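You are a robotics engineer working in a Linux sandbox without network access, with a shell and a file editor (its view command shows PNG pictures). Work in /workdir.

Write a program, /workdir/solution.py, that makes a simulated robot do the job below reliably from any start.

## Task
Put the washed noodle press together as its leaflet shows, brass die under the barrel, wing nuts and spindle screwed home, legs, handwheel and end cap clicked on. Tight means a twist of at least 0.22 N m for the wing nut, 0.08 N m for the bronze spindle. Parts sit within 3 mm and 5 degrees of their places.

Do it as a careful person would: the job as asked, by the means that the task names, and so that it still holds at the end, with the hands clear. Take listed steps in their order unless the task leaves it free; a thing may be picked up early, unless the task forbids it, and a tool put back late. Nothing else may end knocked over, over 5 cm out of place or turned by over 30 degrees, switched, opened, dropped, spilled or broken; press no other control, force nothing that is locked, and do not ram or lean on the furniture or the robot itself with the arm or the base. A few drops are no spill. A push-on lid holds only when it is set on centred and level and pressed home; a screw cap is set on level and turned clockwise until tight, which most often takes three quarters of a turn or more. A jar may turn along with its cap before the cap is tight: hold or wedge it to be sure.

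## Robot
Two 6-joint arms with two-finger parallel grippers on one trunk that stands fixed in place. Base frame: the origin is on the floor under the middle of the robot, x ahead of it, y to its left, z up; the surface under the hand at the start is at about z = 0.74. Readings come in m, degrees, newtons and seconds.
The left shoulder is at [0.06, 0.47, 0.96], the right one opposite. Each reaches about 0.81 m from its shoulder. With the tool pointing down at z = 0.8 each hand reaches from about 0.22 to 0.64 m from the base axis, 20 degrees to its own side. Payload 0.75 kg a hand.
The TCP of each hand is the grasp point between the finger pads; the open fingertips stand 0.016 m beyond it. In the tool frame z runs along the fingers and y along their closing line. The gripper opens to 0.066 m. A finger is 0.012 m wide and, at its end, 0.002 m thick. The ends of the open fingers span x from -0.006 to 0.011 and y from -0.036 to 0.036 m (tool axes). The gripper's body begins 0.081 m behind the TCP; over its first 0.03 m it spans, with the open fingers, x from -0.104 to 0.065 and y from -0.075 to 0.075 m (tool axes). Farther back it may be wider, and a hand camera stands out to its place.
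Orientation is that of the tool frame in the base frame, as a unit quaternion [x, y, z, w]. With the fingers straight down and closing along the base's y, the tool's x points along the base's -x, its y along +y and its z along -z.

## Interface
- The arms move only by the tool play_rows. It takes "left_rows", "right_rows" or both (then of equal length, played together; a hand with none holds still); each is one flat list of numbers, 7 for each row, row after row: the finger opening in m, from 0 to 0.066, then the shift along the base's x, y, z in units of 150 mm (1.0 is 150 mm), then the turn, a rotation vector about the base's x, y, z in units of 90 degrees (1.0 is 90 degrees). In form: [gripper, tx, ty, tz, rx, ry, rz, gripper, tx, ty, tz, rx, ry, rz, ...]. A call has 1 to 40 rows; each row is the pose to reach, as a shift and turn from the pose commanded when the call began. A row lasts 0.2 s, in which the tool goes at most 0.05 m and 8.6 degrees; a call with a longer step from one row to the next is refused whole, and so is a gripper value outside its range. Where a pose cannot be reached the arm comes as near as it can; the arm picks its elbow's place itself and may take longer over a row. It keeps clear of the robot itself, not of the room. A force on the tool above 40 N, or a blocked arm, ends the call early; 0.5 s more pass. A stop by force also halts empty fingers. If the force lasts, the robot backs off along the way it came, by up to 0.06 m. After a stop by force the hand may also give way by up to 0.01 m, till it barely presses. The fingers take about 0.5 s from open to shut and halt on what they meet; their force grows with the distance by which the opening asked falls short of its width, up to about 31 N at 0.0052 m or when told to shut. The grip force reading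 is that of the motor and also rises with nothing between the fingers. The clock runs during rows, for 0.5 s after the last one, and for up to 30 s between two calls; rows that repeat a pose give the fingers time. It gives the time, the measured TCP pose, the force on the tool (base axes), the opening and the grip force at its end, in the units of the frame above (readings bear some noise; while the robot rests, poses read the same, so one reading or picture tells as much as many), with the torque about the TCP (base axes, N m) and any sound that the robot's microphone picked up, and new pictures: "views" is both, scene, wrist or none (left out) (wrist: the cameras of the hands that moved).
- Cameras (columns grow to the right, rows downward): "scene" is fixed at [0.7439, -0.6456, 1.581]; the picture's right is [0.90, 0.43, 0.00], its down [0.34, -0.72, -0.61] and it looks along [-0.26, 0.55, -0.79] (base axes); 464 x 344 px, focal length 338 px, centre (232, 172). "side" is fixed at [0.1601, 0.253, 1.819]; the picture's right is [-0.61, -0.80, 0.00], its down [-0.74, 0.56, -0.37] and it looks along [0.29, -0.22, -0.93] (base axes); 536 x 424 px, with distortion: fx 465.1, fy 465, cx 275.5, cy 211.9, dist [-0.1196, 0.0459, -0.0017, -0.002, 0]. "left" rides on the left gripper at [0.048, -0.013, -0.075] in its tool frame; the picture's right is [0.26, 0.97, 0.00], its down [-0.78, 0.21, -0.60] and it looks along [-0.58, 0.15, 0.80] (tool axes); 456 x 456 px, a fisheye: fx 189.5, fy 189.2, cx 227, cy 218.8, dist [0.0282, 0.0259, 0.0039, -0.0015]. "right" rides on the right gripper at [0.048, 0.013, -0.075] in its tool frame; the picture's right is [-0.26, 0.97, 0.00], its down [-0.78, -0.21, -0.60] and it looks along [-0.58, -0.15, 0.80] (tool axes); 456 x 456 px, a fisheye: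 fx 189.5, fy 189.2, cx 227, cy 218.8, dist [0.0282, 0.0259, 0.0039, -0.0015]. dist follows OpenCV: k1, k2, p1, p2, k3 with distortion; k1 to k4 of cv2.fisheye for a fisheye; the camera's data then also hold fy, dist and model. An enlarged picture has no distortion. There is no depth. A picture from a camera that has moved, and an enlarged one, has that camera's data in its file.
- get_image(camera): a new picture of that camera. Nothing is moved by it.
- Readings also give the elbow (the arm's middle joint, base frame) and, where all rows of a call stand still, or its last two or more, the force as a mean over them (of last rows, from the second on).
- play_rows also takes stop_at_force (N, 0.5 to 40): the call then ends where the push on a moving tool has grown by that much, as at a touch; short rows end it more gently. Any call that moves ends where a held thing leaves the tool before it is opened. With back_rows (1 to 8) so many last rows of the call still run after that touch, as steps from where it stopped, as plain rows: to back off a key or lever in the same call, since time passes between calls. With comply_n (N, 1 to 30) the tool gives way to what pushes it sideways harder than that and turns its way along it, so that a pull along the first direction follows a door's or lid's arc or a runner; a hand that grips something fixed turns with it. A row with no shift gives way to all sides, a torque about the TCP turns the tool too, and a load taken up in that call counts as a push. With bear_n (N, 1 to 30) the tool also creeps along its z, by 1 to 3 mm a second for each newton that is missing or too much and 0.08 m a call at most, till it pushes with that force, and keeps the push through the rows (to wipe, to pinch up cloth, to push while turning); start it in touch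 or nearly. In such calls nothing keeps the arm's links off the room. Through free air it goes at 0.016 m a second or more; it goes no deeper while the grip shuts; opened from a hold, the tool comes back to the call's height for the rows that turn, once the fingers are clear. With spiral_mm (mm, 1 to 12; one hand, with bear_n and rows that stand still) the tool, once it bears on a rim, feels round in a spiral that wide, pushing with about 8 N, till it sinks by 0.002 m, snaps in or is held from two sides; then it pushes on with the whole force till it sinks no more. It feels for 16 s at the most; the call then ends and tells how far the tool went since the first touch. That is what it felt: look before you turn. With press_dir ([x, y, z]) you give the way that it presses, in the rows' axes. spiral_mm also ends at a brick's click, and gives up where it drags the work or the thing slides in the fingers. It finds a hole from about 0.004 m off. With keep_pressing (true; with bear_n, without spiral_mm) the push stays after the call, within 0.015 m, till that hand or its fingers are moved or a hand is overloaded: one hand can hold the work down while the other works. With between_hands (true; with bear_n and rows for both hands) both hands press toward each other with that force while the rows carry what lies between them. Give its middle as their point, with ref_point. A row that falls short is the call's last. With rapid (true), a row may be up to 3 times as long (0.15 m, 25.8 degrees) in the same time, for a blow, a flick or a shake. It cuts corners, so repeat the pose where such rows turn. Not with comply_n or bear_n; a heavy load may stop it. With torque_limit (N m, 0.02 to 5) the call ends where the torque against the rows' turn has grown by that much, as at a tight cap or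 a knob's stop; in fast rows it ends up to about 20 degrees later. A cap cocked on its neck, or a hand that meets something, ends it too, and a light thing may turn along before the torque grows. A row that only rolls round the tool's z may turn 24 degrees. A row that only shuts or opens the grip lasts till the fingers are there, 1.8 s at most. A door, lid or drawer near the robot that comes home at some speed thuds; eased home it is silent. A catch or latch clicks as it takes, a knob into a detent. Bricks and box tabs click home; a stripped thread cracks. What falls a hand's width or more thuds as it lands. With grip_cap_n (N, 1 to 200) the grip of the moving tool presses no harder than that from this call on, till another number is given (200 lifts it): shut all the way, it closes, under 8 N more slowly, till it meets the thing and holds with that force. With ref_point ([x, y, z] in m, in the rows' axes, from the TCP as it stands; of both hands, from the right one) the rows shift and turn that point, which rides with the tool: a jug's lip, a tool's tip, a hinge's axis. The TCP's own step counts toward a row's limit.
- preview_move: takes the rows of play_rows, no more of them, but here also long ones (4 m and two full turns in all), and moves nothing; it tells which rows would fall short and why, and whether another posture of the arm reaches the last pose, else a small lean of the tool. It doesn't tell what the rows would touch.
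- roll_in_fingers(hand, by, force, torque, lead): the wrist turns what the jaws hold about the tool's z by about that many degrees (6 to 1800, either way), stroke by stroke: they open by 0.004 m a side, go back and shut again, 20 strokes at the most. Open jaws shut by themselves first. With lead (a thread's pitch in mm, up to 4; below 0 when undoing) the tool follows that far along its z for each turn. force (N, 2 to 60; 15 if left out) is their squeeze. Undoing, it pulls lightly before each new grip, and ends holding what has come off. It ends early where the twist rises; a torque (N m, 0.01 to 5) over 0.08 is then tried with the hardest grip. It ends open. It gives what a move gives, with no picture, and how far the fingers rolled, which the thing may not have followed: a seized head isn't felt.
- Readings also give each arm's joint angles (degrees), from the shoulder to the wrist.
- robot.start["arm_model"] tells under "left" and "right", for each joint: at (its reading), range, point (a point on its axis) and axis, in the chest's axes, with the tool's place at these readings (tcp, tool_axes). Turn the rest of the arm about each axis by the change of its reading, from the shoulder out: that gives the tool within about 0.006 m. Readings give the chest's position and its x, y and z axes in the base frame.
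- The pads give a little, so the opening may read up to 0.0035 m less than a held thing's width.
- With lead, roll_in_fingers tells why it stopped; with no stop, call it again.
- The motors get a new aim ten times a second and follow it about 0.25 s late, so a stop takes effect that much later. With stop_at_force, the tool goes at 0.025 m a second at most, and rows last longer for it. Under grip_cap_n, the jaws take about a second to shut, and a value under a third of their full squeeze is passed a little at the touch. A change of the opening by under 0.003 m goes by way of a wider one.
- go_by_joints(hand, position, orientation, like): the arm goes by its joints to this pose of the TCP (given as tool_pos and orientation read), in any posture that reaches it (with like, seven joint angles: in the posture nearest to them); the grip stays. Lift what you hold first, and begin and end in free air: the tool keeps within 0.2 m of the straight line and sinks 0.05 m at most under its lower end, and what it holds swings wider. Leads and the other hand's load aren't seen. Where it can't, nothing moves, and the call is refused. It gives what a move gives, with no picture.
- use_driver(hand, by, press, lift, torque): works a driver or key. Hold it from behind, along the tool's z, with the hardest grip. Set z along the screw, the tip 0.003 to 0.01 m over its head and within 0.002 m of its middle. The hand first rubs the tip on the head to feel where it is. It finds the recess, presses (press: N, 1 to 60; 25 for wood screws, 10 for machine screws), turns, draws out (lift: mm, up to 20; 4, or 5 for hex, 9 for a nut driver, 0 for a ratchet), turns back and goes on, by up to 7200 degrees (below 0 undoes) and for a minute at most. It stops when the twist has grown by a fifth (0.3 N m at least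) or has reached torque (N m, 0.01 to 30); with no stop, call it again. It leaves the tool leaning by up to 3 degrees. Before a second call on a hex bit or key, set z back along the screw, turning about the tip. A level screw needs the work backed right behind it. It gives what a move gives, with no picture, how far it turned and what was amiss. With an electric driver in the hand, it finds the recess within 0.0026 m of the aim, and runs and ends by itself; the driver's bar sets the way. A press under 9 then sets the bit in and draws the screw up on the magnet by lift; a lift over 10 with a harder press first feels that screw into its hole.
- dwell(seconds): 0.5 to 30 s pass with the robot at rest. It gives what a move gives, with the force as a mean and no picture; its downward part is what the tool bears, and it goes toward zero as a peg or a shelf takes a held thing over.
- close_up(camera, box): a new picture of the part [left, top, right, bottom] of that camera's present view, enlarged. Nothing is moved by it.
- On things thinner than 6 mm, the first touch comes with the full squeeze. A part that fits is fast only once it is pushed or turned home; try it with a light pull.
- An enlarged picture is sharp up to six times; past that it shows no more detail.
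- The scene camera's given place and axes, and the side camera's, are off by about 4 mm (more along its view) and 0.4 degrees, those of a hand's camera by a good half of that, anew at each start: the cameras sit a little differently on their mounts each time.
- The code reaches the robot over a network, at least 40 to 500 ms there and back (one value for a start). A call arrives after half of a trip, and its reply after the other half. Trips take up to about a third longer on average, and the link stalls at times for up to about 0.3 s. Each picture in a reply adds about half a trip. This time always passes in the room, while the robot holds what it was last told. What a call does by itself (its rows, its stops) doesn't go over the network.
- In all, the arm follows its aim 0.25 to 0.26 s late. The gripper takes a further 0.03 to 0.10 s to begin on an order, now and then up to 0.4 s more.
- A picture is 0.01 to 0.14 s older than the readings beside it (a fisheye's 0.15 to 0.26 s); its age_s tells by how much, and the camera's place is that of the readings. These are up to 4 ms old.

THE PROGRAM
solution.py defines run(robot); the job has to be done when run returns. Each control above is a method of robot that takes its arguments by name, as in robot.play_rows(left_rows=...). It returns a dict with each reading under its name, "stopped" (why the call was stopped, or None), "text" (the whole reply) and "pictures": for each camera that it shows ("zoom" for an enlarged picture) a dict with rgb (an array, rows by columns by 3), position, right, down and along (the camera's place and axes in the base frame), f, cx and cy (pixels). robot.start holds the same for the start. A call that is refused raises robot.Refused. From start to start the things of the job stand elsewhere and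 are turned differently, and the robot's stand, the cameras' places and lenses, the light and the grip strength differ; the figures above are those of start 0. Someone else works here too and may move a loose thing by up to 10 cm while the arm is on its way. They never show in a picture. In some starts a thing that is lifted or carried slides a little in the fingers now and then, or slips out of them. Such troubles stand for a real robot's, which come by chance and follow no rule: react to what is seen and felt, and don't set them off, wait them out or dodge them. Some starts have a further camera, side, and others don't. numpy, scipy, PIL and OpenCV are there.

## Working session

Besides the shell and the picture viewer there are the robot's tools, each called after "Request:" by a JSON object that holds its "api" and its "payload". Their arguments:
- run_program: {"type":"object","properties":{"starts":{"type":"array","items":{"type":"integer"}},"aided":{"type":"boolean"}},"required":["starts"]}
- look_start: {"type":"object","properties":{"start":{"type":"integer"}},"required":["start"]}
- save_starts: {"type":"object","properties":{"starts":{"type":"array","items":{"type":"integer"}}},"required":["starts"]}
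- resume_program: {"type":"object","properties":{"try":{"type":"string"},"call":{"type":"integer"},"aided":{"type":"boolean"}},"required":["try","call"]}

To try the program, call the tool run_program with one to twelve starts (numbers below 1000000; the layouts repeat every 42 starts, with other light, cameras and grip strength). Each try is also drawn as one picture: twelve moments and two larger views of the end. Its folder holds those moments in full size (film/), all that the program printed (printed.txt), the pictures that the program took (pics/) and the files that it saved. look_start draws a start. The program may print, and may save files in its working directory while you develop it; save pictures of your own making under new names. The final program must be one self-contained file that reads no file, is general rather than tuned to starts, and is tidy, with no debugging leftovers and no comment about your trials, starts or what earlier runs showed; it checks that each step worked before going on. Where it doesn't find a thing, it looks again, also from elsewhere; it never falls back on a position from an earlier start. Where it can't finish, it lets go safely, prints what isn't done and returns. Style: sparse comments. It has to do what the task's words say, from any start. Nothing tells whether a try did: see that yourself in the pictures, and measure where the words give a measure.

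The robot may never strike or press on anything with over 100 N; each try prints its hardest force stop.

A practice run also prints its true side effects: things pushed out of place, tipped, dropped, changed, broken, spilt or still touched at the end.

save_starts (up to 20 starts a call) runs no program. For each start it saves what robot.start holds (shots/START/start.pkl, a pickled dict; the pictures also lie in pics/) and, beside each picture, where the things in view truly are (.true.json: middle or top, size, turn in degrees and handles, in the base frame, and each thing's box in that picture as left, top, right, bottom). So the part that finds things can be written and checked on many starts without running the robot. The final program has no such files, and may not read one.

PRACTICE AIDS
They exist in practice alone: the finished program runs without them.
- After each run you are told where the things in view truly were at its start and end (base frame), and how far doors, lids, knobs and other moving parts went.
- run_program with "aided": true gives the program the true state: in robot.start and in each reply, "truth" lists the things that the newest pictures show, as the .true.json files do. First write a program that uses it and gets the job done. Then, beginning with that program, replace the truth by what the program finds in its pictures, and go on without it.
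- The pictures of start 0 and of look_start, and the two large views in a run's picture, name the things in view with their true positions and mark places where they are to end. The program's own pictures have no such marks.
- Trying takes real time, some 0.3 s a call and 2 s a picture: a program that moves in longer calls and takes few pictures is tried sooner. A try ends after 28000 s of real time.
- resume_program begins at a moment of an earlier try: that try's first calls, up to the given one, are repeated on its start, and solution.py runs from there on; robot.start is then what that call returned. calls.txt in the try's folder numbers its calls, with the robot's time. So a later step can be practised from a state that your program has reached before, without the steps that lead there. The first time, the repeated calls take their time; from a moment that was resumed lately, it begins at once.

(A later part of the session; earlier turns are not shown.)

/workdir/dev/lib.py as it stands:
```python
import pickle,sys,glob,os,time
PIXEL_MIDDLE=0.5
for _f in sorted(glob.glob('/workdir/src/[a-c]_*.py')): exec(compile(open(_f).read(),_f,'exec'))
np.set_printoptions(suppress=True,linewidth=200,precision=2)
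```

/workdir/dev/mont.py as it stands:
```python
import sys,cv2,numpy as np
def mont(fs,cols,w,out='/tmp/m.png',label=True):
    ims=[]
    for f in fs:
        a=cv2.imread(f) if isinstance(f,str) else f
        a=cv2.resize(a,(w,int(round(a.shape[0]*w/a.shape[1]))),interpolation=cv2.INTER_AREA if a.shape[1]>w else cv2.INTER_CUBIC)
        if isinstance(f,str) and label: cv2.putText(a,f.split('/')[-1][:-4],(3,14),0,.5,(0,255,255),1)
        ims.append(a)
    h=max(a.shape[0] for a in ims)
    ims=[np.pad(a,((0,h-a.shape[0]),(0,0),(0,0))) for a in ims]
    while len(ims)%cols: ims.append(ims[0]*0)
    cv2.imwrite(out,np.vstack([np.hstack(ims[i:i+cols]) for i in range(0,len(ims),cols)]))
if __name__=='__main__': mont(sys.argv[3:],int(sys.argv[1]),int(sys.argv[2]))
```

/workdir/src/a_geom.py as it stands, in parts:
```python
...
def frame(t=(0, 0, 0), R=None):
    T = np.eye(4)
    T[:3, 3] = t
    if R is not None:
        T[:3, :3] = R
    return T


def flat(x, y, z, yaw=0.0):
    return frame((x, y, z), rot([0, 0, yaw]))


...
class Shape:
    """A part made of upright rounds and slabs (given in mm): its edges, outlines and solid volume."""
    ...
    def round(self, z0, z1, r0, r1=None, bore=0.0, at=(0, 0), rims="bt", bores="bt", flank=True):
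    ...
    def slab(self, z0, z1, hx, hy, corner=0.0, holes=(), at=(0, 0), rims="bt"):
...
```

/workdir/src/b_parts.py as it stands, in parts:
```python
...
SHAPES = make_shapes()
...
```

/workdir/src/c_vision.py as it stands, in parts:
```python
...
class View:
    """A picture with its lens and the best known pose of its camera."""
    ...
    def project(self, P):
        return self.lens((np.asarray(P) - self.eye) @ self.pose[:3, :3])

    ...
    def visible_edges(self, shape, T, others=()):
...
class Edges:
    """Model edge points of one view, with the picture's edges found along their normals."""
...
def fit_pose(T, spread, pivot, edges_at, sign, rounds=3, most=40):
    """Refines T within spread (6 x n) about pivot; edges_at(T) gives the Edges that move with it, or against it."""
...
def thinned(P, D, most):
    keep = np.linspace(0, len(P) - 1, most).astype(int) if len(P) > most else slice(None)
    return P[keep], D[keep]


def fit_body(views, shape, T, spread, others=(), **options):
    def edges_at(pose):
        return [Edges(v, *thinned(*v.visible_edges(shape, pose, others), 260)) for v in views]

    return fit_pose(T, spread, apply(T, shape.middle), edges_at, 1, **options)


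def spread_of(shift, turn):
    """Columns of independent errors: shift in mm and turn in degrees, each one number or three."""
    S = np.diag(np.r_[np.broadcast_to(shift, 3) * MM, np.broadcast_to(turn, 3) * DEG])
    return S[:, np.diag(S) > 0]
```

```bash
cd /workdir/src; cat >> b_parts.py <<'EOF'
# ---------------------------------------------------------------- the gripper's shape

FINGER = [(16, -5.5, 5.5, 2), (0, -8.5, 10, 9), (-16, -11.5, 14, 16), (-35, -15.5, 19.5, 20), (-58, -20, 27, 23), (-81, -12, 24, 27)]
BODY = [((-14, 26), 75, (-100, -81)), ((-22, 26), 72, (-120, -100)), ((-34, 22), 28, (-145, -95)),
        ((-104, -56), 22, (-140, -84)), ((-60, -30), 11, (-138, -110)), ((-30, 30), 32, (-225, -145))]


def boxes(rows):
    shape = Shape()
    for (x0, x1), (y0, y1), (z0, z1) in rows:
        shape.slab(z0, z1, (x1 - x0) / 2, (y1 - y0) / 2, at=((x0 + x1) / 2, (y0 + y1) / 2), rims="")
    return shape


def finger_at(z):
    table = np.array(FINGER[::-1], float)
    return [np.interp(z, table[:, 0], table[:, k]) for k in (1, 2, 3)]


def finger_shape(side):
    cuts = [16, 11, 6, 0, -7, -15, -25, -36, -48, -62, -81]
    rows = []
    for z1, z0 in zip(cuts, cuts[1:]):
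        x0, x1, thick = finger_at(max((z0 + z1) / 2, -58))
        rows.append(((x0, x1), sorted((0, side * thick)), (z0, z1)))
    return boxes(rows)


FINGER_SHAPES = {side: finger_shape(side) for side in (-1, 1)}
BODY_SHAPE = boxes([(x, (-y, y), z) for x, y, z in BODY])


def hand_bodies(T, width, grow):
    fingers = [(shape, T @ frame((0, side * width / 2, 0)), grow) for side, shape in FINGER_SHAPES.items()]
    return fingers + [(BODY_SHAPE, T, grow)]


EOF
cat >> c_vision.py <<'EOF'
def fit_camera(views, bodies, T, spread, extra=(), **options):
    """Refines the pose T that the views' cameras ride on, from the edges of known (shape, pose) bodies."""
    mounts = [inv(T) @ v.pose for v in views]
    riders = [[(s, inv(T) @ pose, grow) for s, pose, grow in v.blockers] for v in views]

    def carry(pose):
        for v, mount, rider in zip(views, mounts, riders):
            v.pose, v.blockers = pose @ mount, [(s, pose @ local, grow) for s, local, grow in rider]

    def edges_at(pose):
        carry(pose)
        groups = []
        for v in views:
            seen = [v.visible_edges(s, at, [(o, p, -0.12 * MM) for o, p in bodies if p is not at] + list(extra)) for s, at in bodies]
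            groups.append(Edges(v, *evenly(v, np.vstack([p for p, _ in seen]), np.vstack([d for _, d in seen]), 500)))
        return groups

    fit = fit_pose(T, spread, T[:3, 3], edges_at, -1, **options)
    carry(fit.pose)
    return fit


def evenly(view, P, D, most):
    """Edge points thinned so that none crowd in the picture."""
    if len(P):
        cell = np.floor(view.project(P) / 4).astype(int)
        keep = np.sort(np.unique(cell[:, 0] * 4096 + cell[:, 1], return_index=True)[1])
        P, D = P[keep], D[keep]
    return thinned(P, D, most)


EOF
cd ../dev; cat >> lib.py <<'EOF'
from mont import mont
def draw(v,bodies,scale=1.5,others=(),im=None,col=(0,0,255)):
    if im is None: im=cv2.resize(v.rgb[:,:,::-1],None,fx=scale,fy=scale,interpolation=cv2.INTER_CUBIC)
    for s,T in bodies:
        P,D=v.visible_edges(s,T,[(o,p,-.12*MM) for o,p in bodies if p is not T]+list(others))
        if not len(P): continue
        for u in (v.project(P)+.5)*scale-.5: cv2.circle(im,tuple(int(round(a*8)) for a in u),6,col,-1,cv2.LINE_AA,3)
    return im
def readpose(r,h): return frame(r[h+'_tool_pos'],Rotation.from_quat(r[h+'_orientation']).as_matrix())
SH={'left':np.array([.06,.47,.96]),'right':np.array([.06,-.47,.96])}
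EOF
cat > t6.py <<'EOF'
from lib import *
OUT={}
for st in(0,4,10):
    t,fixed,D=pickle.load(open(f'../runs/008_start{st}/cal.pkl','rb'))
    B=flat(*t['centre'][:2],.74,t['yaw']*DEG); bodies=[(SHAPES['base'],B)]
    for p in fixed:
        v=View(p); f=fit_body([v],SHAPES['base'],B,spread_of([6,6,1],[.3,.3,1])); print('fixed',gap(B,f.pose)/np.r_[[MM]*3,[DEG]*3],f.quality)
    ims=[];prev={};res=[]
    t0=time.time()
    for i,d in enumerate(D):
        h=d['h']; T=readpose(d['read'],h); best=None
        for init,S in([(T,spread_of(7,3.5))]+([(T@prev[h],spread_of(3,1.5))] if h in prev else [])):
            v=View(d['pic']); v.pose=init@inv(T)@v.given; v.blockers=hand_bodies(init,.068,3*MM)
            f=fit_camera([v],bodies,init,S,rounds=4)
            if best is None or f.quality>best[0].quality: best=(f,v)
        f,v=best
        if f.quality>.6: prev[h]=inv(T)@f.pose
        res.append(dict(h=h,tag=d['tag'],cmd=frame(*d['cmd']),read=T,true=f.pose,q=f.quality,cov=f.cov,cam=v.pose,given=v.given,r=d['read']))
        if i%13==0: ims.append(draw(v,bodies,1))
    print(st,time.time()-t0,np.round([r['q'] for r in res[:30]],2))
    OUT[st]=res
pickle.dump(OUT,open('calres.pkl','wb'))
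mont(ims[:8],4,456)
EOF
OMP_NUM_THREADS=1 python3 t6.py
```

```text
fixed [-5.51  0.21 -0.45 -0.44 -0.05 -0.33] 0.6905494928359985
fixed [-0.25 -4.12  0.38 -0.12 -0.06 -0.26] 0.7339998483657837
0 23.860604524612427 [0.72 0.72 0.7  0.7  0.72 0.75 0.71 0.72 0.73 0.69 0.7  0.6  0.74 0.69 0.66 0.64 0.7  0.7  0.68 0.72 0.72 0.65 0.67 0.73 0.67 0.66 0.75 0.62 0.7  0.68]
fixed [ 6.03 -6.12  1.27 -0.31 -0.04 -0.19] 0.748622715473175
fixed [ 3.35 -4.24 -0.24  0.01  0.07 -0.15] 0.7078858613967896
4 19.334708213806152 [0.7  0.77 0.78 0.68 0.68 0.75 0.78 0.75 0.76 0.77 0.77 0.81 0.73 0.7  0.74 0.71 0.65 0.72 0.7  0.72 0.72 0.72 0.77 0.8  0.73 0.73 0.71 0.7  0.76 0.75]
fixed [ 4.81  6.84 -1.55  0.24  0.16  0.62] 0.7253978848457336
fixed [-5.51 -0.37  0.9  -0.13  0.06  0.55] 0.7032751441001892
10 17.762155055999756 [0.74 0.74 0.59 0.72 0.74 0.71 0.69 0.73 0.71 0.76 0.63 0.62 0.74 0.65 0.66 0.63 0.58 0.65 0.64 0.67 0.73 0.74 0.66 0.68 0.75 0.66 0.67 0.7  0.69 0.58]
```

View /tmp/m.png

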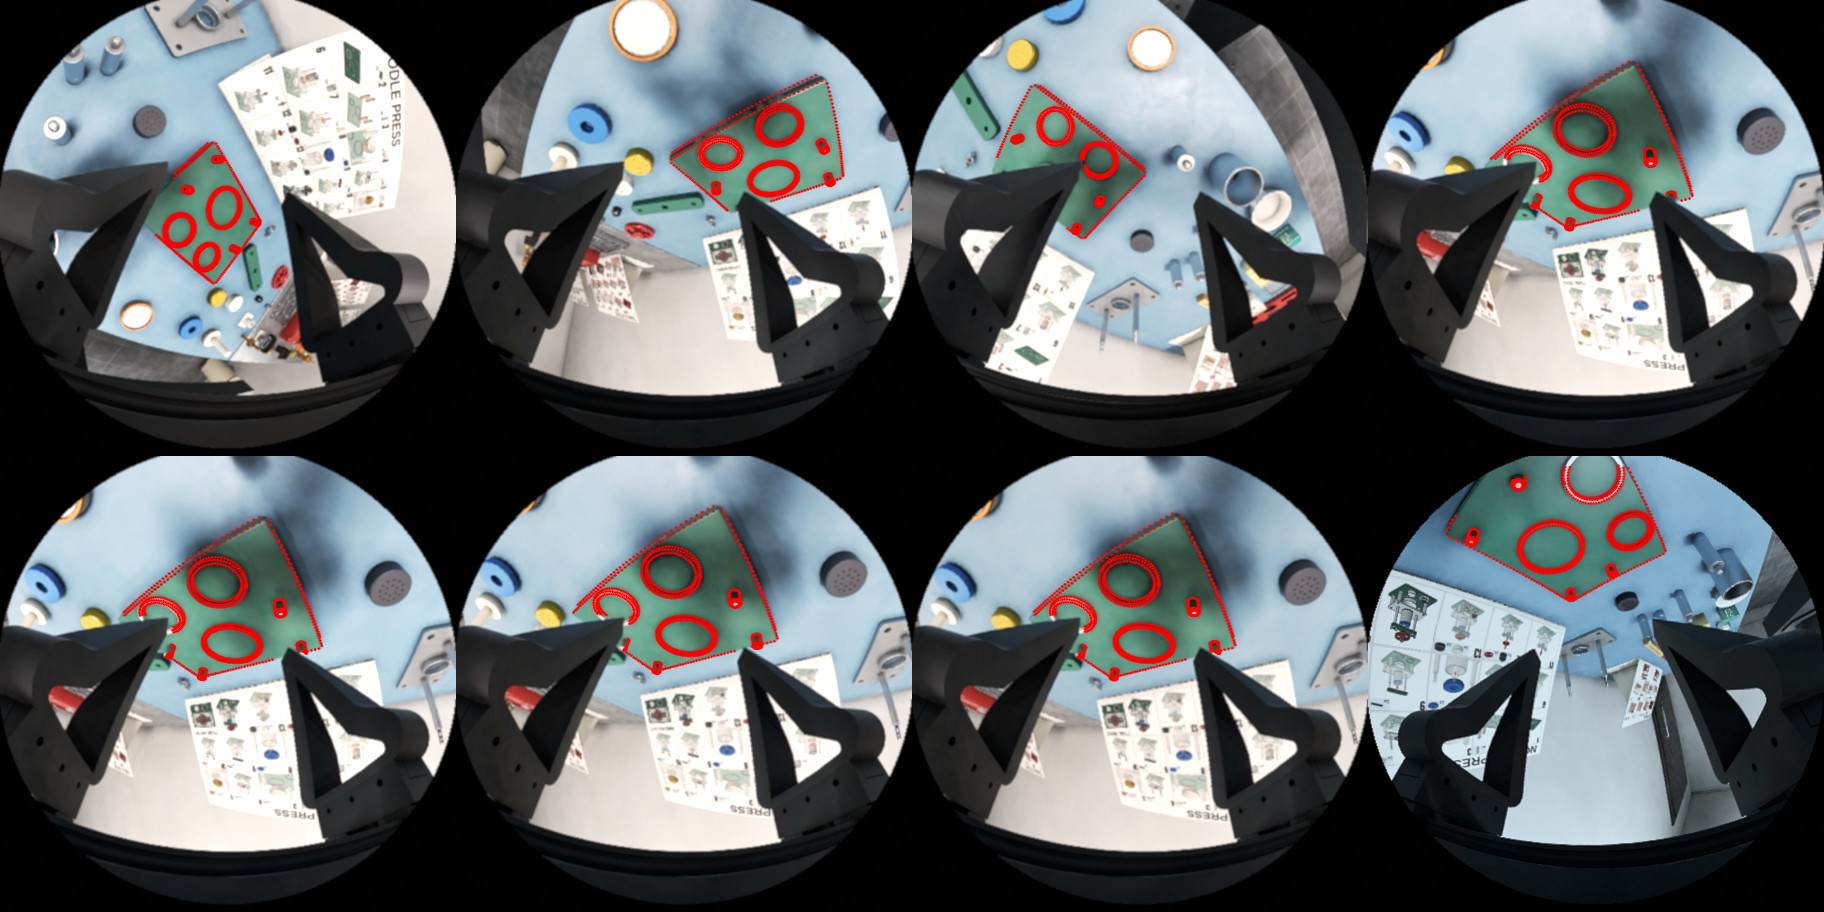

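```bash
cd /workdir; ls; ls src dev runs; cat src/a_geom.py
```

```text
dev
pics
runs
shots
solution.py
src
start0
dev:
__pycache__
basic.py
calres.pkl
cam.py
fitdims.py
lib.py
mont.py
rect.py
t1.py
t2.py
t3.py
t4.py
t5.py
t6.py

runs:
002_start0
003_start0
004_start0
005_start0
006_start0
006_start1
006_start2
006_start3
007_start0
008_start0
008_start10
008_start4

src:
a_geom.py
b_parts.py
c_vision.py
"""Assembles the noodle press.

Every part has a small geometric model. Its edges are fitted to the pictures to find the part, to learn where the
soft arms truly are, and to line up what a hand holds with its place. The base is fixed near the end of the arms'
reach, so grasps are planned with a leaning tool and checked for room.
"""
import itertools

import cv2
import numpy as np
from scipy.spatial.transform import Rotation

cv2.setNumThreads(1)

MM = 0.001
DEG = np.pi / 180
BENCH = 0.74
HANDS = ("left", "right")
UP = np.array([0.0, 0.0, 1.0])


# ---------------------------------------------------------------- frames

def norm(v):
    return float(np.linalg.norm(v))


def unit(v):
    return np.asarray(v, float) / (np.linalg.norm(v, axis=-1, keepdims=True) + 1e-12)


def wrap(a, period=2 * np.pi):
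    return (a + period / 2) % period - period / 2


def rot(v):
    return cv2.Rodrigues(np.asarray(v, float))[0]


def rotvec(R):
    return Rotation.from_matrix(R).as_rotvec()


def frame(t=(0, 0, 0), R=None):
    T = np.eye(4)
    T[:3, 3] = t
    if R is not None:
        T[:3, :3] = R
    return T


def flat(x, y, z, yaw=0.0):
    return frame((x, y, z), rot([0, 0, yaw]))


def inv(T):
    return frame(-T[:3, :3].T @ T[:3, 3], T[:3, :3].T)


def apply(T, P):
    return np.asarray(P) @ T[:3, :3].T + T[:3, 3]


def shifted(T, d):
    return frame(T[:3, 3] + d, T[:3, :3])


def nudged(T, x, pivot=None):
    """T shifted by x[:3] and turned by x[3:] about pivot, all in the outer frame."""
    pivot = T[:3, 3] if pivot is None else pivot
    R = rot(x[3:])
    return frame(pivot + R @ (T[:3, 3] - pivot) + x[:3], R @ T[:3, :3])


def gap(A, B):
    """The shift and turn that take A to B."""
    return np.r_[B[:3, 3] - A[:3, 3], rotvec(B[:3, :3] @ A[:3, :3].T)]


def yaw_of(T):
    return float(np.arctan2(T[1, 0], T[0, 0]))


def lean_of(T):
    return float(np.arccos(np.clip(T[2, 2], -1, 1)))


def spin(T, angle):
    return T @ flat(0, 0, 0, angle)


def skews(P):
    S = np.zeros(P.shape[:-1] + (3, 3))
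    S[..., 0, 1], S[..., 0, 2], S[..., 1, 2] = -P[..., 2], P[..., 1], -P[..., 0]
    return S - np.swapaxes(S, -1, -2)


# ---------------------------------------------------------------- shapes

class Shape:
    """A part made of upright rounds and slabs (given in mm): its edges, outlines and solid volume."""

    def __init__(self):
        self.points, self.tangents = np.zeros((0, 3)), np.zeros((0, 3))
        self.flanks = np.zeros((0, 5))
        self.solids = []
        self.low, self.high = np.full(3, 1.0), np.full(3, -1.0)

    def _add(self, P, T):
        self.points = np.vstack([self.points, P * MM])
        self.tangents = np.vstack([self.tangents, T])

    def _solid(self, at, z0, z1, half, boxy, holes):
        at, half = np.array(at) * MM, np.array(half) * MM
        self.solids.append((at, z0 * MM, z1 * MM, half, boxy, np.array(holes, float).reshape(-1, 3) * MM))
        self.low = np.minimum(self.low, [*(at - half), z0 * MM])
        self.high = np.maximum(self.high, [*(at + half), z1 * MM])

    def arc(self, z, r, at=(0, 0), start=0.0, sweep=2 * np.pi, count=None):
        count = count or max(4, int(sweep / np.pi * (8 + 0.9 * r)))
        a = start + sweep * (np.arange(count) + 0.5) / count
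        c, s = np.cos(a), np.sin(a)
        self._add(np.c_[at[0] + r * c, at[1] + r * s, 0 * a + z], np.c_[-s, c, 0 * a])
        return self

    def line(self, a, b, count=None):
        a, b = np.array(a, float), np.array(b, float)
        count = count or max(3, int(norm(b - a) / 5))
        self._add(a + np.outer((np.arange(count) + 0.5) / count, b - a), np.tile(unit(b - a), (count, 1)))
        return self

    def round(self, z0, z1, r0, r1=None, bore=0.0, at=(0, 0), rims="bt", bores="bt", flank=True):
        r1 = r0 if r1 is None else r1
        for key, z, r in (("b", z0, r0), ("t", z1, r1)):
            if key in rims:
                self.arc(z, r, at)
            if bore and key in bores:
                self.arc(z, bore, at)
        if flank:
            count = 1 + int(np.sqrt(z1 - z0) * 2)
            u = (np.arange(count) + 0.5) / count
            rows = np.c_[0 * u + at[0], 0 * u + at[1], z0 + u * (z1 - z0), r0 + u * (r1 - r0)] * MM
            self.flanks = np.vstack([self.flanks, np.c_[rows, 0 * u + (r1 - r0) / (z1 - z0)]])
        self._solid(at, z0, z1, [min(r0, r1)] * 2, False, [(*at, bore)] if bore else [])
        return self

    def slab(self, z0, z1, hx, hy, corner=0.0, holes=(), at=(0, 0), rims="bt"):
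        for key, z in (("b", z0), ("t", z1)):
            if key not in rims:
                continue
            for s in (-1, 1):
                self.line((at[0] - hx + corner, at[1] + s * hy, z), (at[0] + hx - corner, at[1] + s * hy, z))
                self.line((at[0] + s * hx, at[1] - hy + corner, z), (at[0] + s * hx, at[1] + hy - corner, z))
            if corner > 3:
                for k, (sx, sy) in enumerate(((1, 1), (-1, 1), (-1, -1), (1, -1))):
                    self.arc(z, corner, (at[0] + sx * (hx - corner), at[1] + sy * (hy - corner)), k * np.pi / 2, np.pi / 2)
            for x, y, r in holes:
                self.arc(z, r, (x, y))
        self._solid(at, z0, z1, (hx, hy), True, holes)
        return self

    @property
    def middle(self):
        return (self.low + self.high) / 2

    @property
    def radius(self):
        return norm(self.high - self.low) / 2

    def edges(self, eye):
        """Points and tangents of all edges and outlines for a viewer at eye."""
        x, y, z, r, slope = self.flanks.T
        dx, dy = eye[0] - x, eye[1] - y
        half = np.arccos(np.clip((r + slope * (eye[2] - z)) / (np.hypot(dx, dy) + 1e-9), -1, 1))
        P, T = [self.points], [self.tangents]
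        for side in (-1, 1):
            a = np.arctan2(dy, dx) + side * half
            P.append(np.c_[x + r * np.cos(a), y + r * np.sin(a), z])
            T.append(unit(np.c_[slope * np.cos(a), slope * np.sin(a), 0 * a + 1]))
        return np.vstack(P), np.vstack(T)

    def hides(self, P, eye, grow):
        """Which points the shape, grown by that much, hides from eye."""
        hidden = np.zeros(len(P), bool)
        D = eye - P
        D = np.where(np.abs(D) < 1e-9, 1e-9, D)
        flat_sq = D[:, 0] ** 2 + D[:, 1] ** 2

        def through_circle(x, y, r):
            ox, oy = P[:, 0] - x, P[:, 1] - y
            b = (ox * D[:, 0] + oy * D[:, 1]) / flat_sq
            disc = b * b - (ox * ox + oy * oy - r * r) / flat_sq
            root = np.where(disc > 0, np.sqrt(np.abs(disc)), -9.0)
            return -b - root, -b + root

        def through_band(axis, lo, hi):
            a, b = (lo - P[:, axis]) / D[:, axis], (hi - P[:, axis]) / D[:, axis]
            return np.minimum(a, b), np.maximum(a, b)

        for at, z0, z1, half, boxy, holes in self.solids:
            spans = [through_band(2, z0 - grow, z1 + grow)]
            if boxy:
                spans += [through_band(k, at[k] - half[k] - grow, at[k] + half[k] + grow) for k in (0, 1)]
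            else:
                spans.append(through_circle(*at, half[0] + grow))
            enter = np.maximum(np.max([s[0] for s in spans], 0), 0)
            leave = np.minimum(np.min([s[1] for s in spans], 0), 1)
            hit = leave > enter
            if hit.any():
                for x, y, r in holes:
                    a, b = through_circle(x, y, r - grow)
                    hit &= ~((a <= enter) & (b >= leave))
                hidden |= hit
        return hidden

    def distance(self, P):
        """Distance of points from the solid volume, below zero inside."""
        best = np.full(len(P), 1.0)
        for at, z0, z1, half, boxy, holes in self.solids:
            d = P[:, :2] - at
            if boxy:
                d = np.abs(d) - half
                side = np.hypot(*np.maximum(d, 0).T) + np.minimum(d.max(1), 0)
            else:
                side = np.hypot(*d.T) - half[0]
            for x, y, r in holes:
                side = np.maximum(side, r - np.hypot(P[:, 0] - x, P[:, 1] - y))
            tall = np.maximum(z0 - P[:, 2], P[:, 2] - z1)
            outside = np.hypot(np.maximum(side, 0), np.maximum(tall, 0))
            best = np.minimum(best, outside + np.minimum(np.maximum(side, tall), 0))
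        return best
```

```bash
cd /workdir; cat src/b_parts.py src/c_vision.py
```

```text
PEGS = [(80 * a, 36 * b) for a in (-1, 1) for b in (-1, 1)]
AXIS_Y, POST_X, RING_X, RING_Y = 30, 58, 40, -55


def make_shapes():
    base = Shape().slab(0, 16, 105, 85, rims="").slab(0.6, 15.9, 104.4, 84.4, 2, rims="b")
    for s in (-1, 1):
        base.line((-102, s * 84.4, 15.7), (102, s * 84.4, 15.7)).line((s * 104.4, -82, 15.7), (s * 104.4, 82, 15.7))
        base.round(16, 21, 26.45, bore=22.8, at=(s * RING_X, RING_Y))
    base.solids = base.solids[2:] + [(np.zeros(2), 0.001, 0.0156, np.array([0.1043, 0.0843]), True, np.zeros((0, 3)))]
    base.round(16, 20.1, 37.75, bore=34.5, at=(0, AXIS_Y))
    for x, y in PEGS:
        base.round(16, 30.4, 4.95, at=(x, y + AXIS_Y)).round(30.4, 32, 4.95, 3.6, at=(x, y + AXIS_Y), rims="t")

    table = Shape().slab(0, 8, 95, 50, 8, [(x, y, 5.55) for x, y in PEGS] + [(0, 0, 17.9)]).round(8, 18, 25.15, bore=22.85)
    nut = Shape().round(0, 10, 9, bore=4.55)
    for s in (-1, 1):
        at = (s * POST_X, 0)
        table.round(8, 108, 6.45, at=at).round(108, 132.8, 3.95, at=at).round(132.8, 134, 3.95, 2.8, at=at, rims="t")
        nut.slab(3, 18.3, 5.5, 1.9, at=(s * 13.3, 0))
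        for a in (-1, 1):
            nut.line((s * 18.7, a * 1.7, 4), (s * 18.7, a * 1.7, 17))

    return {
        "base": base,
        "leg": Shape().round(0, 60, 10.9).round(60, 69.3, 4.95).round(69.3, 71, 4.95, 3.2, rims="t").arc(17, 10.9),
        "dish": Shape().round(0, 9, 32.5, 35.6, 30.5, rims="b", bores="").round(9, 18, 35.6, 38.8, 33.5, rims="", bores="")
        .round(18, 27.6, 38.8, 42, 36.6, rims="t", bores="").round(0, 3, 31, rims="", flank=False).arc(3.2, 30.3),
        "table": table,
        "seal": Shape().round(0.4, 4.7, 29.35, bore=25.9),
        "stand": Shape().round(0, 10, 28.7, rims="b").round(10, 12.8, 24.3, rims="t", flank=False),
        "die": Shape().round(0, 16.8, 22).round(16.8, 18, 22, 20.8, rims="", flank=False),
        "barrel": Shape().round(0, 70, 29.15, bore=26.5),
        "piston": Shape().round(0, 14, 25.35).round(14, 74.2, 8.95).round(74.2, 76, 7.5, rims="", flank=False),
        "lid": Shape().round(7, 16, 29.1, bore=9.8).round(0, 7, 25.3, bore=9.8, rims="b", bores="b"),
        "yoke": Shape().slab(0, 14, 75, 18, 11, [(-POST_X, 0, 4.4), (POST_X, 0, 4.4), (0, 0, 6.45)]),
        "nut": nut,
        "spindle": Shape().round(0, 34, 5.85).round(34, 48, 14.8).round(48, 75.5, 4.95).round(75.5, 77, 3.8, rims="", flank=False),
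        "wheel": Shape().round(0, 10, 41.5, bore=32.7).round(0, 17, 13.9, bore=5.4),
        "cap": Shape().round(0, 14.3, 10.95).round(14.3, 19.6, 10.95, 6.6, rims="t"),
        "holder": Shape().slab(0, 5, 25, 25).round(5, 25, 12, bore=7),
    }


SHAPES = make_shapes()


# ---------------------------------------------------------------- arm kinematics

UPPER_ARM, FOREARM, WRIST = 0.3059, 0.3, 0.1998
TOOL_AXES = np.array([[0, 0, 1.0], [0, 1, 0], [-1, 0, 0]])
DOWN = np.diag([-1.0, 1, -1])


def about(axis, angle):
    """Turns about one axis, for any array of angles."""
    angle = np.asarray(angle, float)
    R = np.zeros(angle.shape + (3, 3))
    i, j = (axis + 1) % 3, (axis + 2) % 3
    R[..., axis, axis] = 1
    R[..., i, i] = R[..., j, j] = np.cos(angle)
    R[..., j, i] = np.sin(angle)
    R[..., i, j] = -np.sin(angle)
    return R


def tool_turn(azimuth, tilt, roll=0.0):
    """The tool pointing down, then leaning so that the fingers point out along azimuth."""
    return about(2, azimuth) @ about(1, -np.asarray(tilt)) @ DOWN @ about(2, roll)


def joints_for(shoulder, T):
    """Waist, shoulder, elbow, forearm roll, wrist bend and wrist roll, and the wrist's distance, for tool poses."""
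    w = T[..., :3, 3] - WRIST * T[..., :3, 2] - shoulder
    d = np.linalg.norm(w, axis=-1)
    waist = np.arctan2(w[..., 1], w[..., 0])
    lift = np.arccos(np.clip((UPPER_ARM ** 2 + d * d - FOREARM ** 2) / (2 * UPPER_ARM * d), -1, 1))
    elbow = np.arccos(np.clip((d * d - UPPER_ARM ** 2 - FOREARM ** 2) / (2 * UPPER_ARM * FOREARM), -1, 1))
    pitch = -np.arcsin(w[..., 2] / d) - lift
    M = np.swapaxes(about(2, waist) @ about(1, pitch + elbow), -1, -2) @ T[..., :3, :3] @ TOOL_AXES.T
    bend = np.arccos(np.clip(M[..., 0, 0], -1, 1))
    return np.stack([waist, pitch, elbow, np.arctan2(M[..., 1, 0], -M[..., 2, 0]), bend,
                     np.arctan2(M[..., 0, 1], M[..., 0, 2])], -1), d


def forward(shoulder, q):
    """The tool pose, and each joint's point and axis."""
    R, p, points, axes = np.eye(3), np.array(shoulder, float), [], []
    for angle, axis, length in zip(q, (2, 1, 1, 0, 1, 0), (0, UPPER_ARM, FOREARM, 0, 0, WRIST)):
        points.append(p)
        axes.append(R[:, axis])
        R = R @ about(axis, angle)
        p = p + length * R[:, 0]
    return frame(p, R @ TOOL_AXES), np.array(points), np.array(axes)


def reach_margin(shoulder, T):
    """How far tool poses lie inside the arm's limits, in metres at the wrist (a degree counts as 3 mm)."""
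    q, d = joints_for(shoulder, T)
    q = q / DEG
    turns = np.min([-9.3 - q[..., 1], (q[..., 4] - 8) / 2, 124 - q[..., 4], 110 - np.abs(q[..., 3]),
                    172 - np.abs(q[..., 5]), 160 - q[..., 2]], 0)
    return np.minimum(0.603 - d, turns * 3 * MM)


# ---------------------------------------------------------------- the gripper's shape

FINGER = [(16, -5.5, 5.5, 2), (0, -8.5, 10, 9), (-16, -11.5, 14, 16), (-35, -15.5, 19.5, 20), (-58, -20, 27, 23), (-81, -12, 24, 27)]
BODY = [((-14, 26), 75, (-100, -81)), ((-22, 26), 72, (-120, -100)), ((-34, 22), 28, (-145, -95)),
        ((-104, -56), 22, (-140, -84)), ((-60, -30), 11, (-138, -110)), ((-30, 30), 32, (-225, -145))]


def boxes(rows):
    shape = Shape()
    for (x0, x1), (y0, y1), (z0, z1) in rows:
        shape.slab(z0, z1, (x1 - x0) / 2, (y1 - y0) / 2, at=((x0 + x1) / 2, (y0 + y1) / 2), rims="")
    return shape


def finger_at(z):
    table = np.array(FINGER[::-1], float)
    return [np.interp(z, table[:, 0], table[:, k]) for k in (1, 2, 3)]


def finger_shape(side):
    cuts = [16, 11, 6, 0, -7, -15, -25, -36, -48, -62, -81]
    rows = []
    for z1, z0 in zip(cuts, cuts[1:]):
        x0, x1, thick = finger_at(max((z0 + z1) / 2, -58))
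        rows.append(((x0, x1), sorted((0, side * thick)), (z0, z1)))
    return boxes(rows)


FINGER_SHAPES = {side: finger_shape(side) for side in (-1, 1)}
BODY_SHAPE = boxes([(x, (-y, y), z) for x, y, z in BODY])


def hand_bodies(T, width, grow):
    fingers = [(shape, T @ frame((0, side * width / 2, 0)), grow) for side, shape in FINGER_SHAPES.items()]
    return fingers + [(BODY_SHAPE, T, grow)]


# ---------------------------------------------------------------- pictures and edge fitting

class View:
    """A picture with its lens and the best known pose of its camera."""

    def __init__(self, picture):
        self.rgb = np.ascontiguousarray(picture["rgb"])
        self.size = np.array(self.rgb.shape[1::-1])
        self.focal = np.array([picture["f"], picture.get("fy", picture["f"])], float)
        self.centre = np.array([picture["cx"], picture["cy"]], float) - PIXEL_MIDDLE
        self.model, self.dist = picture.get("model"), picture.get("dist")
        axes = np.array([picture["right"], picture["down"], picture["along"]], float).T
        self.given = frame(picture["position"], Rotation.from_matrix(axes).as_matrix())
        self.pose = self.given.copy()
        self.blockers = []
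        self._slopes = None

    @property
    def eye(self):
        return self.pose[:3, 3]

    def lens(self, Q):
        z = Q[..., 2:]
        if self.model == "fisheye":
            r = np.linalg.norm(Q[..., :2], axis=-1, keepdims=True) + 1e-12
            t = np.arctan2(r, z)
            k, s = self.dist, t * t
            uv = Q[..., :2] * (t * (1 + s * (k[0] + s * (k[1] + s * (k[2] + s * k[3])))) / r)
        else:
            uv = Q[..., :2] / np.maximum(z, 1e-4)
            if self.model == "radial":
                k1, k2, p1, p2, k3 = self.dist
                u, v = np.clip(uv[..., 0], -1.3, 1.3), np.clip(uv[..., 1], -1.3, 1.3)
                s = u * u + v * v
                g = 1 + s * (k1 + s * (k2 + s * k3))
                uv = np.stack([u * g + 2 * p1 * u * v + p2 * (s + 2 * u * u), v * g + p1 * (s + 2 * v * v) + 2 * p2 * u * v], -1)
        return uv * self.focal + self.centre

    def project(self, P):
        return self.lens((np.asarray(P) - self.eye) @ self.pose[:3, :3])

    def inside(self, uv, margin=3):
        ok = np.all((uv > margin) & (uv < self.size - 1 - margin), -1)
        if self.model == "fisheye":
            ok &= np.linalg.norm(uv - self.centre, axis=-1) < 0.47 * self.size[0] - margin
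        return ok

    @property
    def slopes(self):
        if self._slopes is None:
            image = cv2.GaussianBlur(np.sqrt(self.rgb.astype(np.float32) + 20) * 20, (0, 0), 0.8)
            self._slopes = [cv2.Sobel(image, cv2.CV_32F, 1 - k, k, ksize=3, scale=1 / 8) for k in (0, 1)]
        return self._slopes

    def strength(self, uv, normal):
        """Colour change across the normal at pixels uv (N, K, 2), damped where the change runs another way."""
        uv = uv.astype(np.float32)
        gx, gy = (cv2.remap(g, uv, None, cv2.INTER_LINEAR) for g in self.slopes)
        nx, ny = (normal[:, k, None, None].astype(np.float32) for k in (0, 1))
        across, along = ((gx * nx + gy * ny) ** 2).mean(-1), ((gy * nx - gx * ny) ** 2).mean(-1)
        return np.sqrt(across) * (across / (across + along + 0.05)) ** 2

    def colours(self, P):
        uv = self.project(P).astype(np.float32)
        return cv2.remap(self.rgb, uv.reshape(1, -1, 2), None, cv2.INTER_LINEAR)[0].astype(float)

    def hidden(self, P, others):
        """Which points lie behind the given (shape, pose, margin) bodies or behind the robot."""
        hidden = np.zeros(len(P), bool)
        ray = self.eye - P
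        length_sq = (ray ** 2).sum(1) + 1e-12
        for shape, T, grow in list(others) + self.blockers:
            to = apply(T, shape.middle) - P
            near = to - ray * np.clip((to * ray).sum(1) / length_sq, 0, 1)[:, None]
            test = np.nonzero(~hidden & ((near ** 2).sum(1) < (shape.radius + grow) ** 2))[0]
            if len(test):
                back = inv(T)
                hidden[test] = shape.hides(apply(back, P[test]), apply(back, self.eye), grow)
        return hidden

    def visible_edges(self, shape, T, others=()):
        P, D = shape.edges(apply(inv(T), self.eye))
        P, D = apply(T, P), D @ T[:3, :3].T
        keep = self.inside(self.project(P))
        P, D = P[keep], D[keep]
        keep = ~self.hidden(P, [(shape, T, -0.12 * MM), *others])
        return P[keep], D[keep]


class Edges:
    """Model edge points of one view, with the picture's edges found along their normals."""

    PEAKS = 6

    def __init__(self, view, P, D):
        self.view, self.P = view, P
        self.uv = view.project(P)
        jac = np.stack([view.project(P + e * 1e-5) - self.uv for e in np.eye(3)], -1) / 1e-5
        self.tangent = unit(np.einsum("nij,nj->ni", jac, D))
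        self.normal = self.tangent[:, ::-1] * [1, -1]
        self.pull = np.einsum("ni,nij->nj", self.normal, jac)

    def jacobian(self, pivot):
        return np.c_[self.pull, np.cross(self.P - pivot, self.pull)]

    def search(self, reach):
        steps = np.arange(-reach - 1, reach + 2.0)
        line = self.uv[:, None] + steps[None, :, None] * self.normal[:, None]
        g = sum(self.view.strength(line + k * self.tangent[:, None], self.normal) for k in (-1.5, 0, 1.5)) / 3
        a, b, c = g[:, :-2], g[:, 1:-1], g[:, 2:]
        peak = (b >= a) & (b > c) & self.view.inside(line[:, 1:-1], 1)
        worth = np.where(peak, b * b / (b * b + 2.0 ** 2) * (0.6 + 0.4 * b / (b + 10)), 0)
        where = steps[1:-1] + 0.5 * (a - c) / np.minimum(a - 2 * b + c, -1e-6) * peak
        order = np.argsort(-worth, 1)[:, :self.PEAKS + reach // 4]
        return np.take_along_axis(where, order, 1), np.take_along_axis(worth, order, 1)


def solve_edges(J, where, worth, start, reach, rng):
    """The change x, in units of its prior's spread, that lays the model edges (moving by J x) on found ones."""
    size = J.shape[1]
    per_point = min(1.0, 120 / len(J))

    def merit(x, width):
        miss = (where - (J @ x)[:, None]) / width
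        return (worth * np.exp(-0.5 * miss * miss)).max(1).sum() * per_point - 0.25 * np.sum((x + start) ** 2)

    def settle(x, widths):
        for width in widths:
            w = worth * np.exp(-0.5 * ((where - (J @ x)[:, None]) / width) ** 2)
            total = w.sum(1)
            aim = (w * where).sum(1) / (total + 1e-9)
            weight = total / (total + 0.15) * worth.max(1) * per_point / max(width, 1.0) ** 2
            H = (J.T * weight) @ J + np.eye(size)
            x = np.linalg.solve(H, J.T @ (weight * aim) - start)
        return x, H

    seeds = [np.zeros(size)]
    if reach > 6:
        cells = np.arange(-reach - 2, reach + 3)
        rows = np.arange(len(J))[::max(1, len(J) // 200)]
        cloud = rng.normal(size=(1200, size)) * rng.uniform(0.2, 1.4, (1200, 1)) - start
        for width in np.geomspace(reach / 6, 1.3, 4):
            table = (worth[rows, None] * np.exp(-0.5 * ((where[rows, None] - cells[:, None]) / width) ** 2)).max(2)
            table = (table - 0.7 * table.mean(1, keepdims=True)).astype(np.float32)
            index = np.clip(np.rint(cloud @ J[rows].T).astype(int) + reach + 2, 0, len(cells) - 1)
            score = table[np.arange(len(rows)), index].mean(1) * 120 - 0.25 * ((cloud + start) ** 2).sum(1)
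            best = cloud[np.argsort(-score)[:24]]
            step = np.linalg.cholesky(np.linalg.inv(J[rows].T @ J[rows] / len(rows) / width ** 2 + 4 * np.eye(size)))
            jitter = rng.normal(size=(600, size)) @ step.T * rng.uniform(0.1, 0.9, (600, 1))
            cloud = np.vstack([best, np.repeat(best, 25, 0) + jitter])
        seeds += list(best[:12:3])
    tries = [settle(x, (2.0, 1.5, 1.2, 1.0, 0.8, 0.8)) for x in seeds]
    x, H = max(tries, key=lambda t: merit(t[0], 0.9))
    miss = np.abs(where - (J @ x)[:, None])
    return x, H, float((worth * (miss < 1.3)).max(1).mean())


class Fit:
    """A fitted pose, its covariance as shift and turn about pivot, and how well the edges agreed."""

    def __init__(self, pose, cov=None, pivot=None, quality=0.0, count=0):
        self.pose, self.cov, self.pivot, self.quality, self.count = pose, cov, pivot, quality, count


def fit_pose(T, spread, pivot, edges_at, sign, rounds=3, most=40):
    """Refines T within spread (6 x n) about pivot; edges_at(T) gives the Edges that move with it, or against it."""
    rng = np.random.default_rng(1)
    x, fit = np.zeros(spread.shape[1]), Fit(T)
    for k in range(rounds):
        groups = [e for e in edges_at(fit.pose) if len(e.P)]
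        if sum(len(e.P) for e in groups) < 12:
            return Fit(T)
        J = sign * np.vstack([e.jacobian(pivot + spread[:3] @ x) for e in groups]) @ spread
        reach = int(np.clip(2.5 * np.percentile(np.linalg.norm(J, axis=1), 80), 4, most))
        reach = min(reach, (most, 9, 4)[min(k, 2)])
        found = [e.search(reach) for e in groups]
        step, H, quality = solve_edges(J, np.vstack([f[0] for f in found]), np.vstack([f[1] for f in found]), x, reach, rng)
        x = x + step
        fit = Fit(nudged(T, spread @ x, pivot), spread @ np.linalg.inv(H) @ spread.T, pivot, quality, len(J))
    return fit


def thinned(P, D, most):
    keep = np.linspace(0, len(P) - 1, most).astype(int) if len(P) > most else slice(None)
    return P[keep], D[keep]


def fit_body(views, shape, T, spread, others=(), **options):
    def edges_at(pose):
        return [Edges(v, *thinned(*v.visible_edges(shape, pose, others), 260)) for v in views]

    return fit_pose(T, spread, apply(T, shape.middle), edges_at, 1, **options)


def spread_of(shift, turn):
    """Columns of independent errors: shift in mm and turn in degrees, each one number or three."""
    S = np.diag(np.r_[np.broadcast_to(shift, 3) * MM, np.broadcast_to(turn, 3) * DEG])
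    return S[:, np.diag(S) > 0]


def fit_camera(views, bodies, T, spread, extra=(), **options):
    """Refines the pose T that the views' cameras ride on, from the edges of known (shape, pose) bodies."""
    mounts = [inv(T) @ v.pose for v in views]
    riders = [[(s, inv(T) @ pose, grow) for s, pose, grow in v.blockers] for v in views]

    def carry(pose):
        for v, mount, rider in zip(views, mounts, riders):
            v.pose, v.blockers = pose @ mount, [(s, pose @ local, grow) for s, local, grow in rider]

    def edges_at(pose):
        carry(pose)
        groups = []
        for v in views:
            seen = [v.visible_edges(s, at, [(o, p, -0.12 * MM) for o, p in bodies if p is not at] + list(extra)) for s, at in bodies]
            groups.append(Edges(v, *evenly(v, np.vstack([p for p, _ in seen]), np.vstack([d for _, d in seen]), 500)))
        return groups

    fit = fit_pose(T, spread, T[:3, 3], edges_at, -1, **options)
    carry(fit.pose)
    return fit


def evenly(view, P, D, most):
    """Edge points thinned so that none crowd in the picture."""
    if len(P):
        cell = np.floor(view.project(P) / 4).astype(int)
        keep = np.sort(np.unique(cell[:, 0] * 4096 + cell[:, 1], return_index=True)[1])
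        P, D = P[keep], D[keep]
    return thinned(P, D, most)
```

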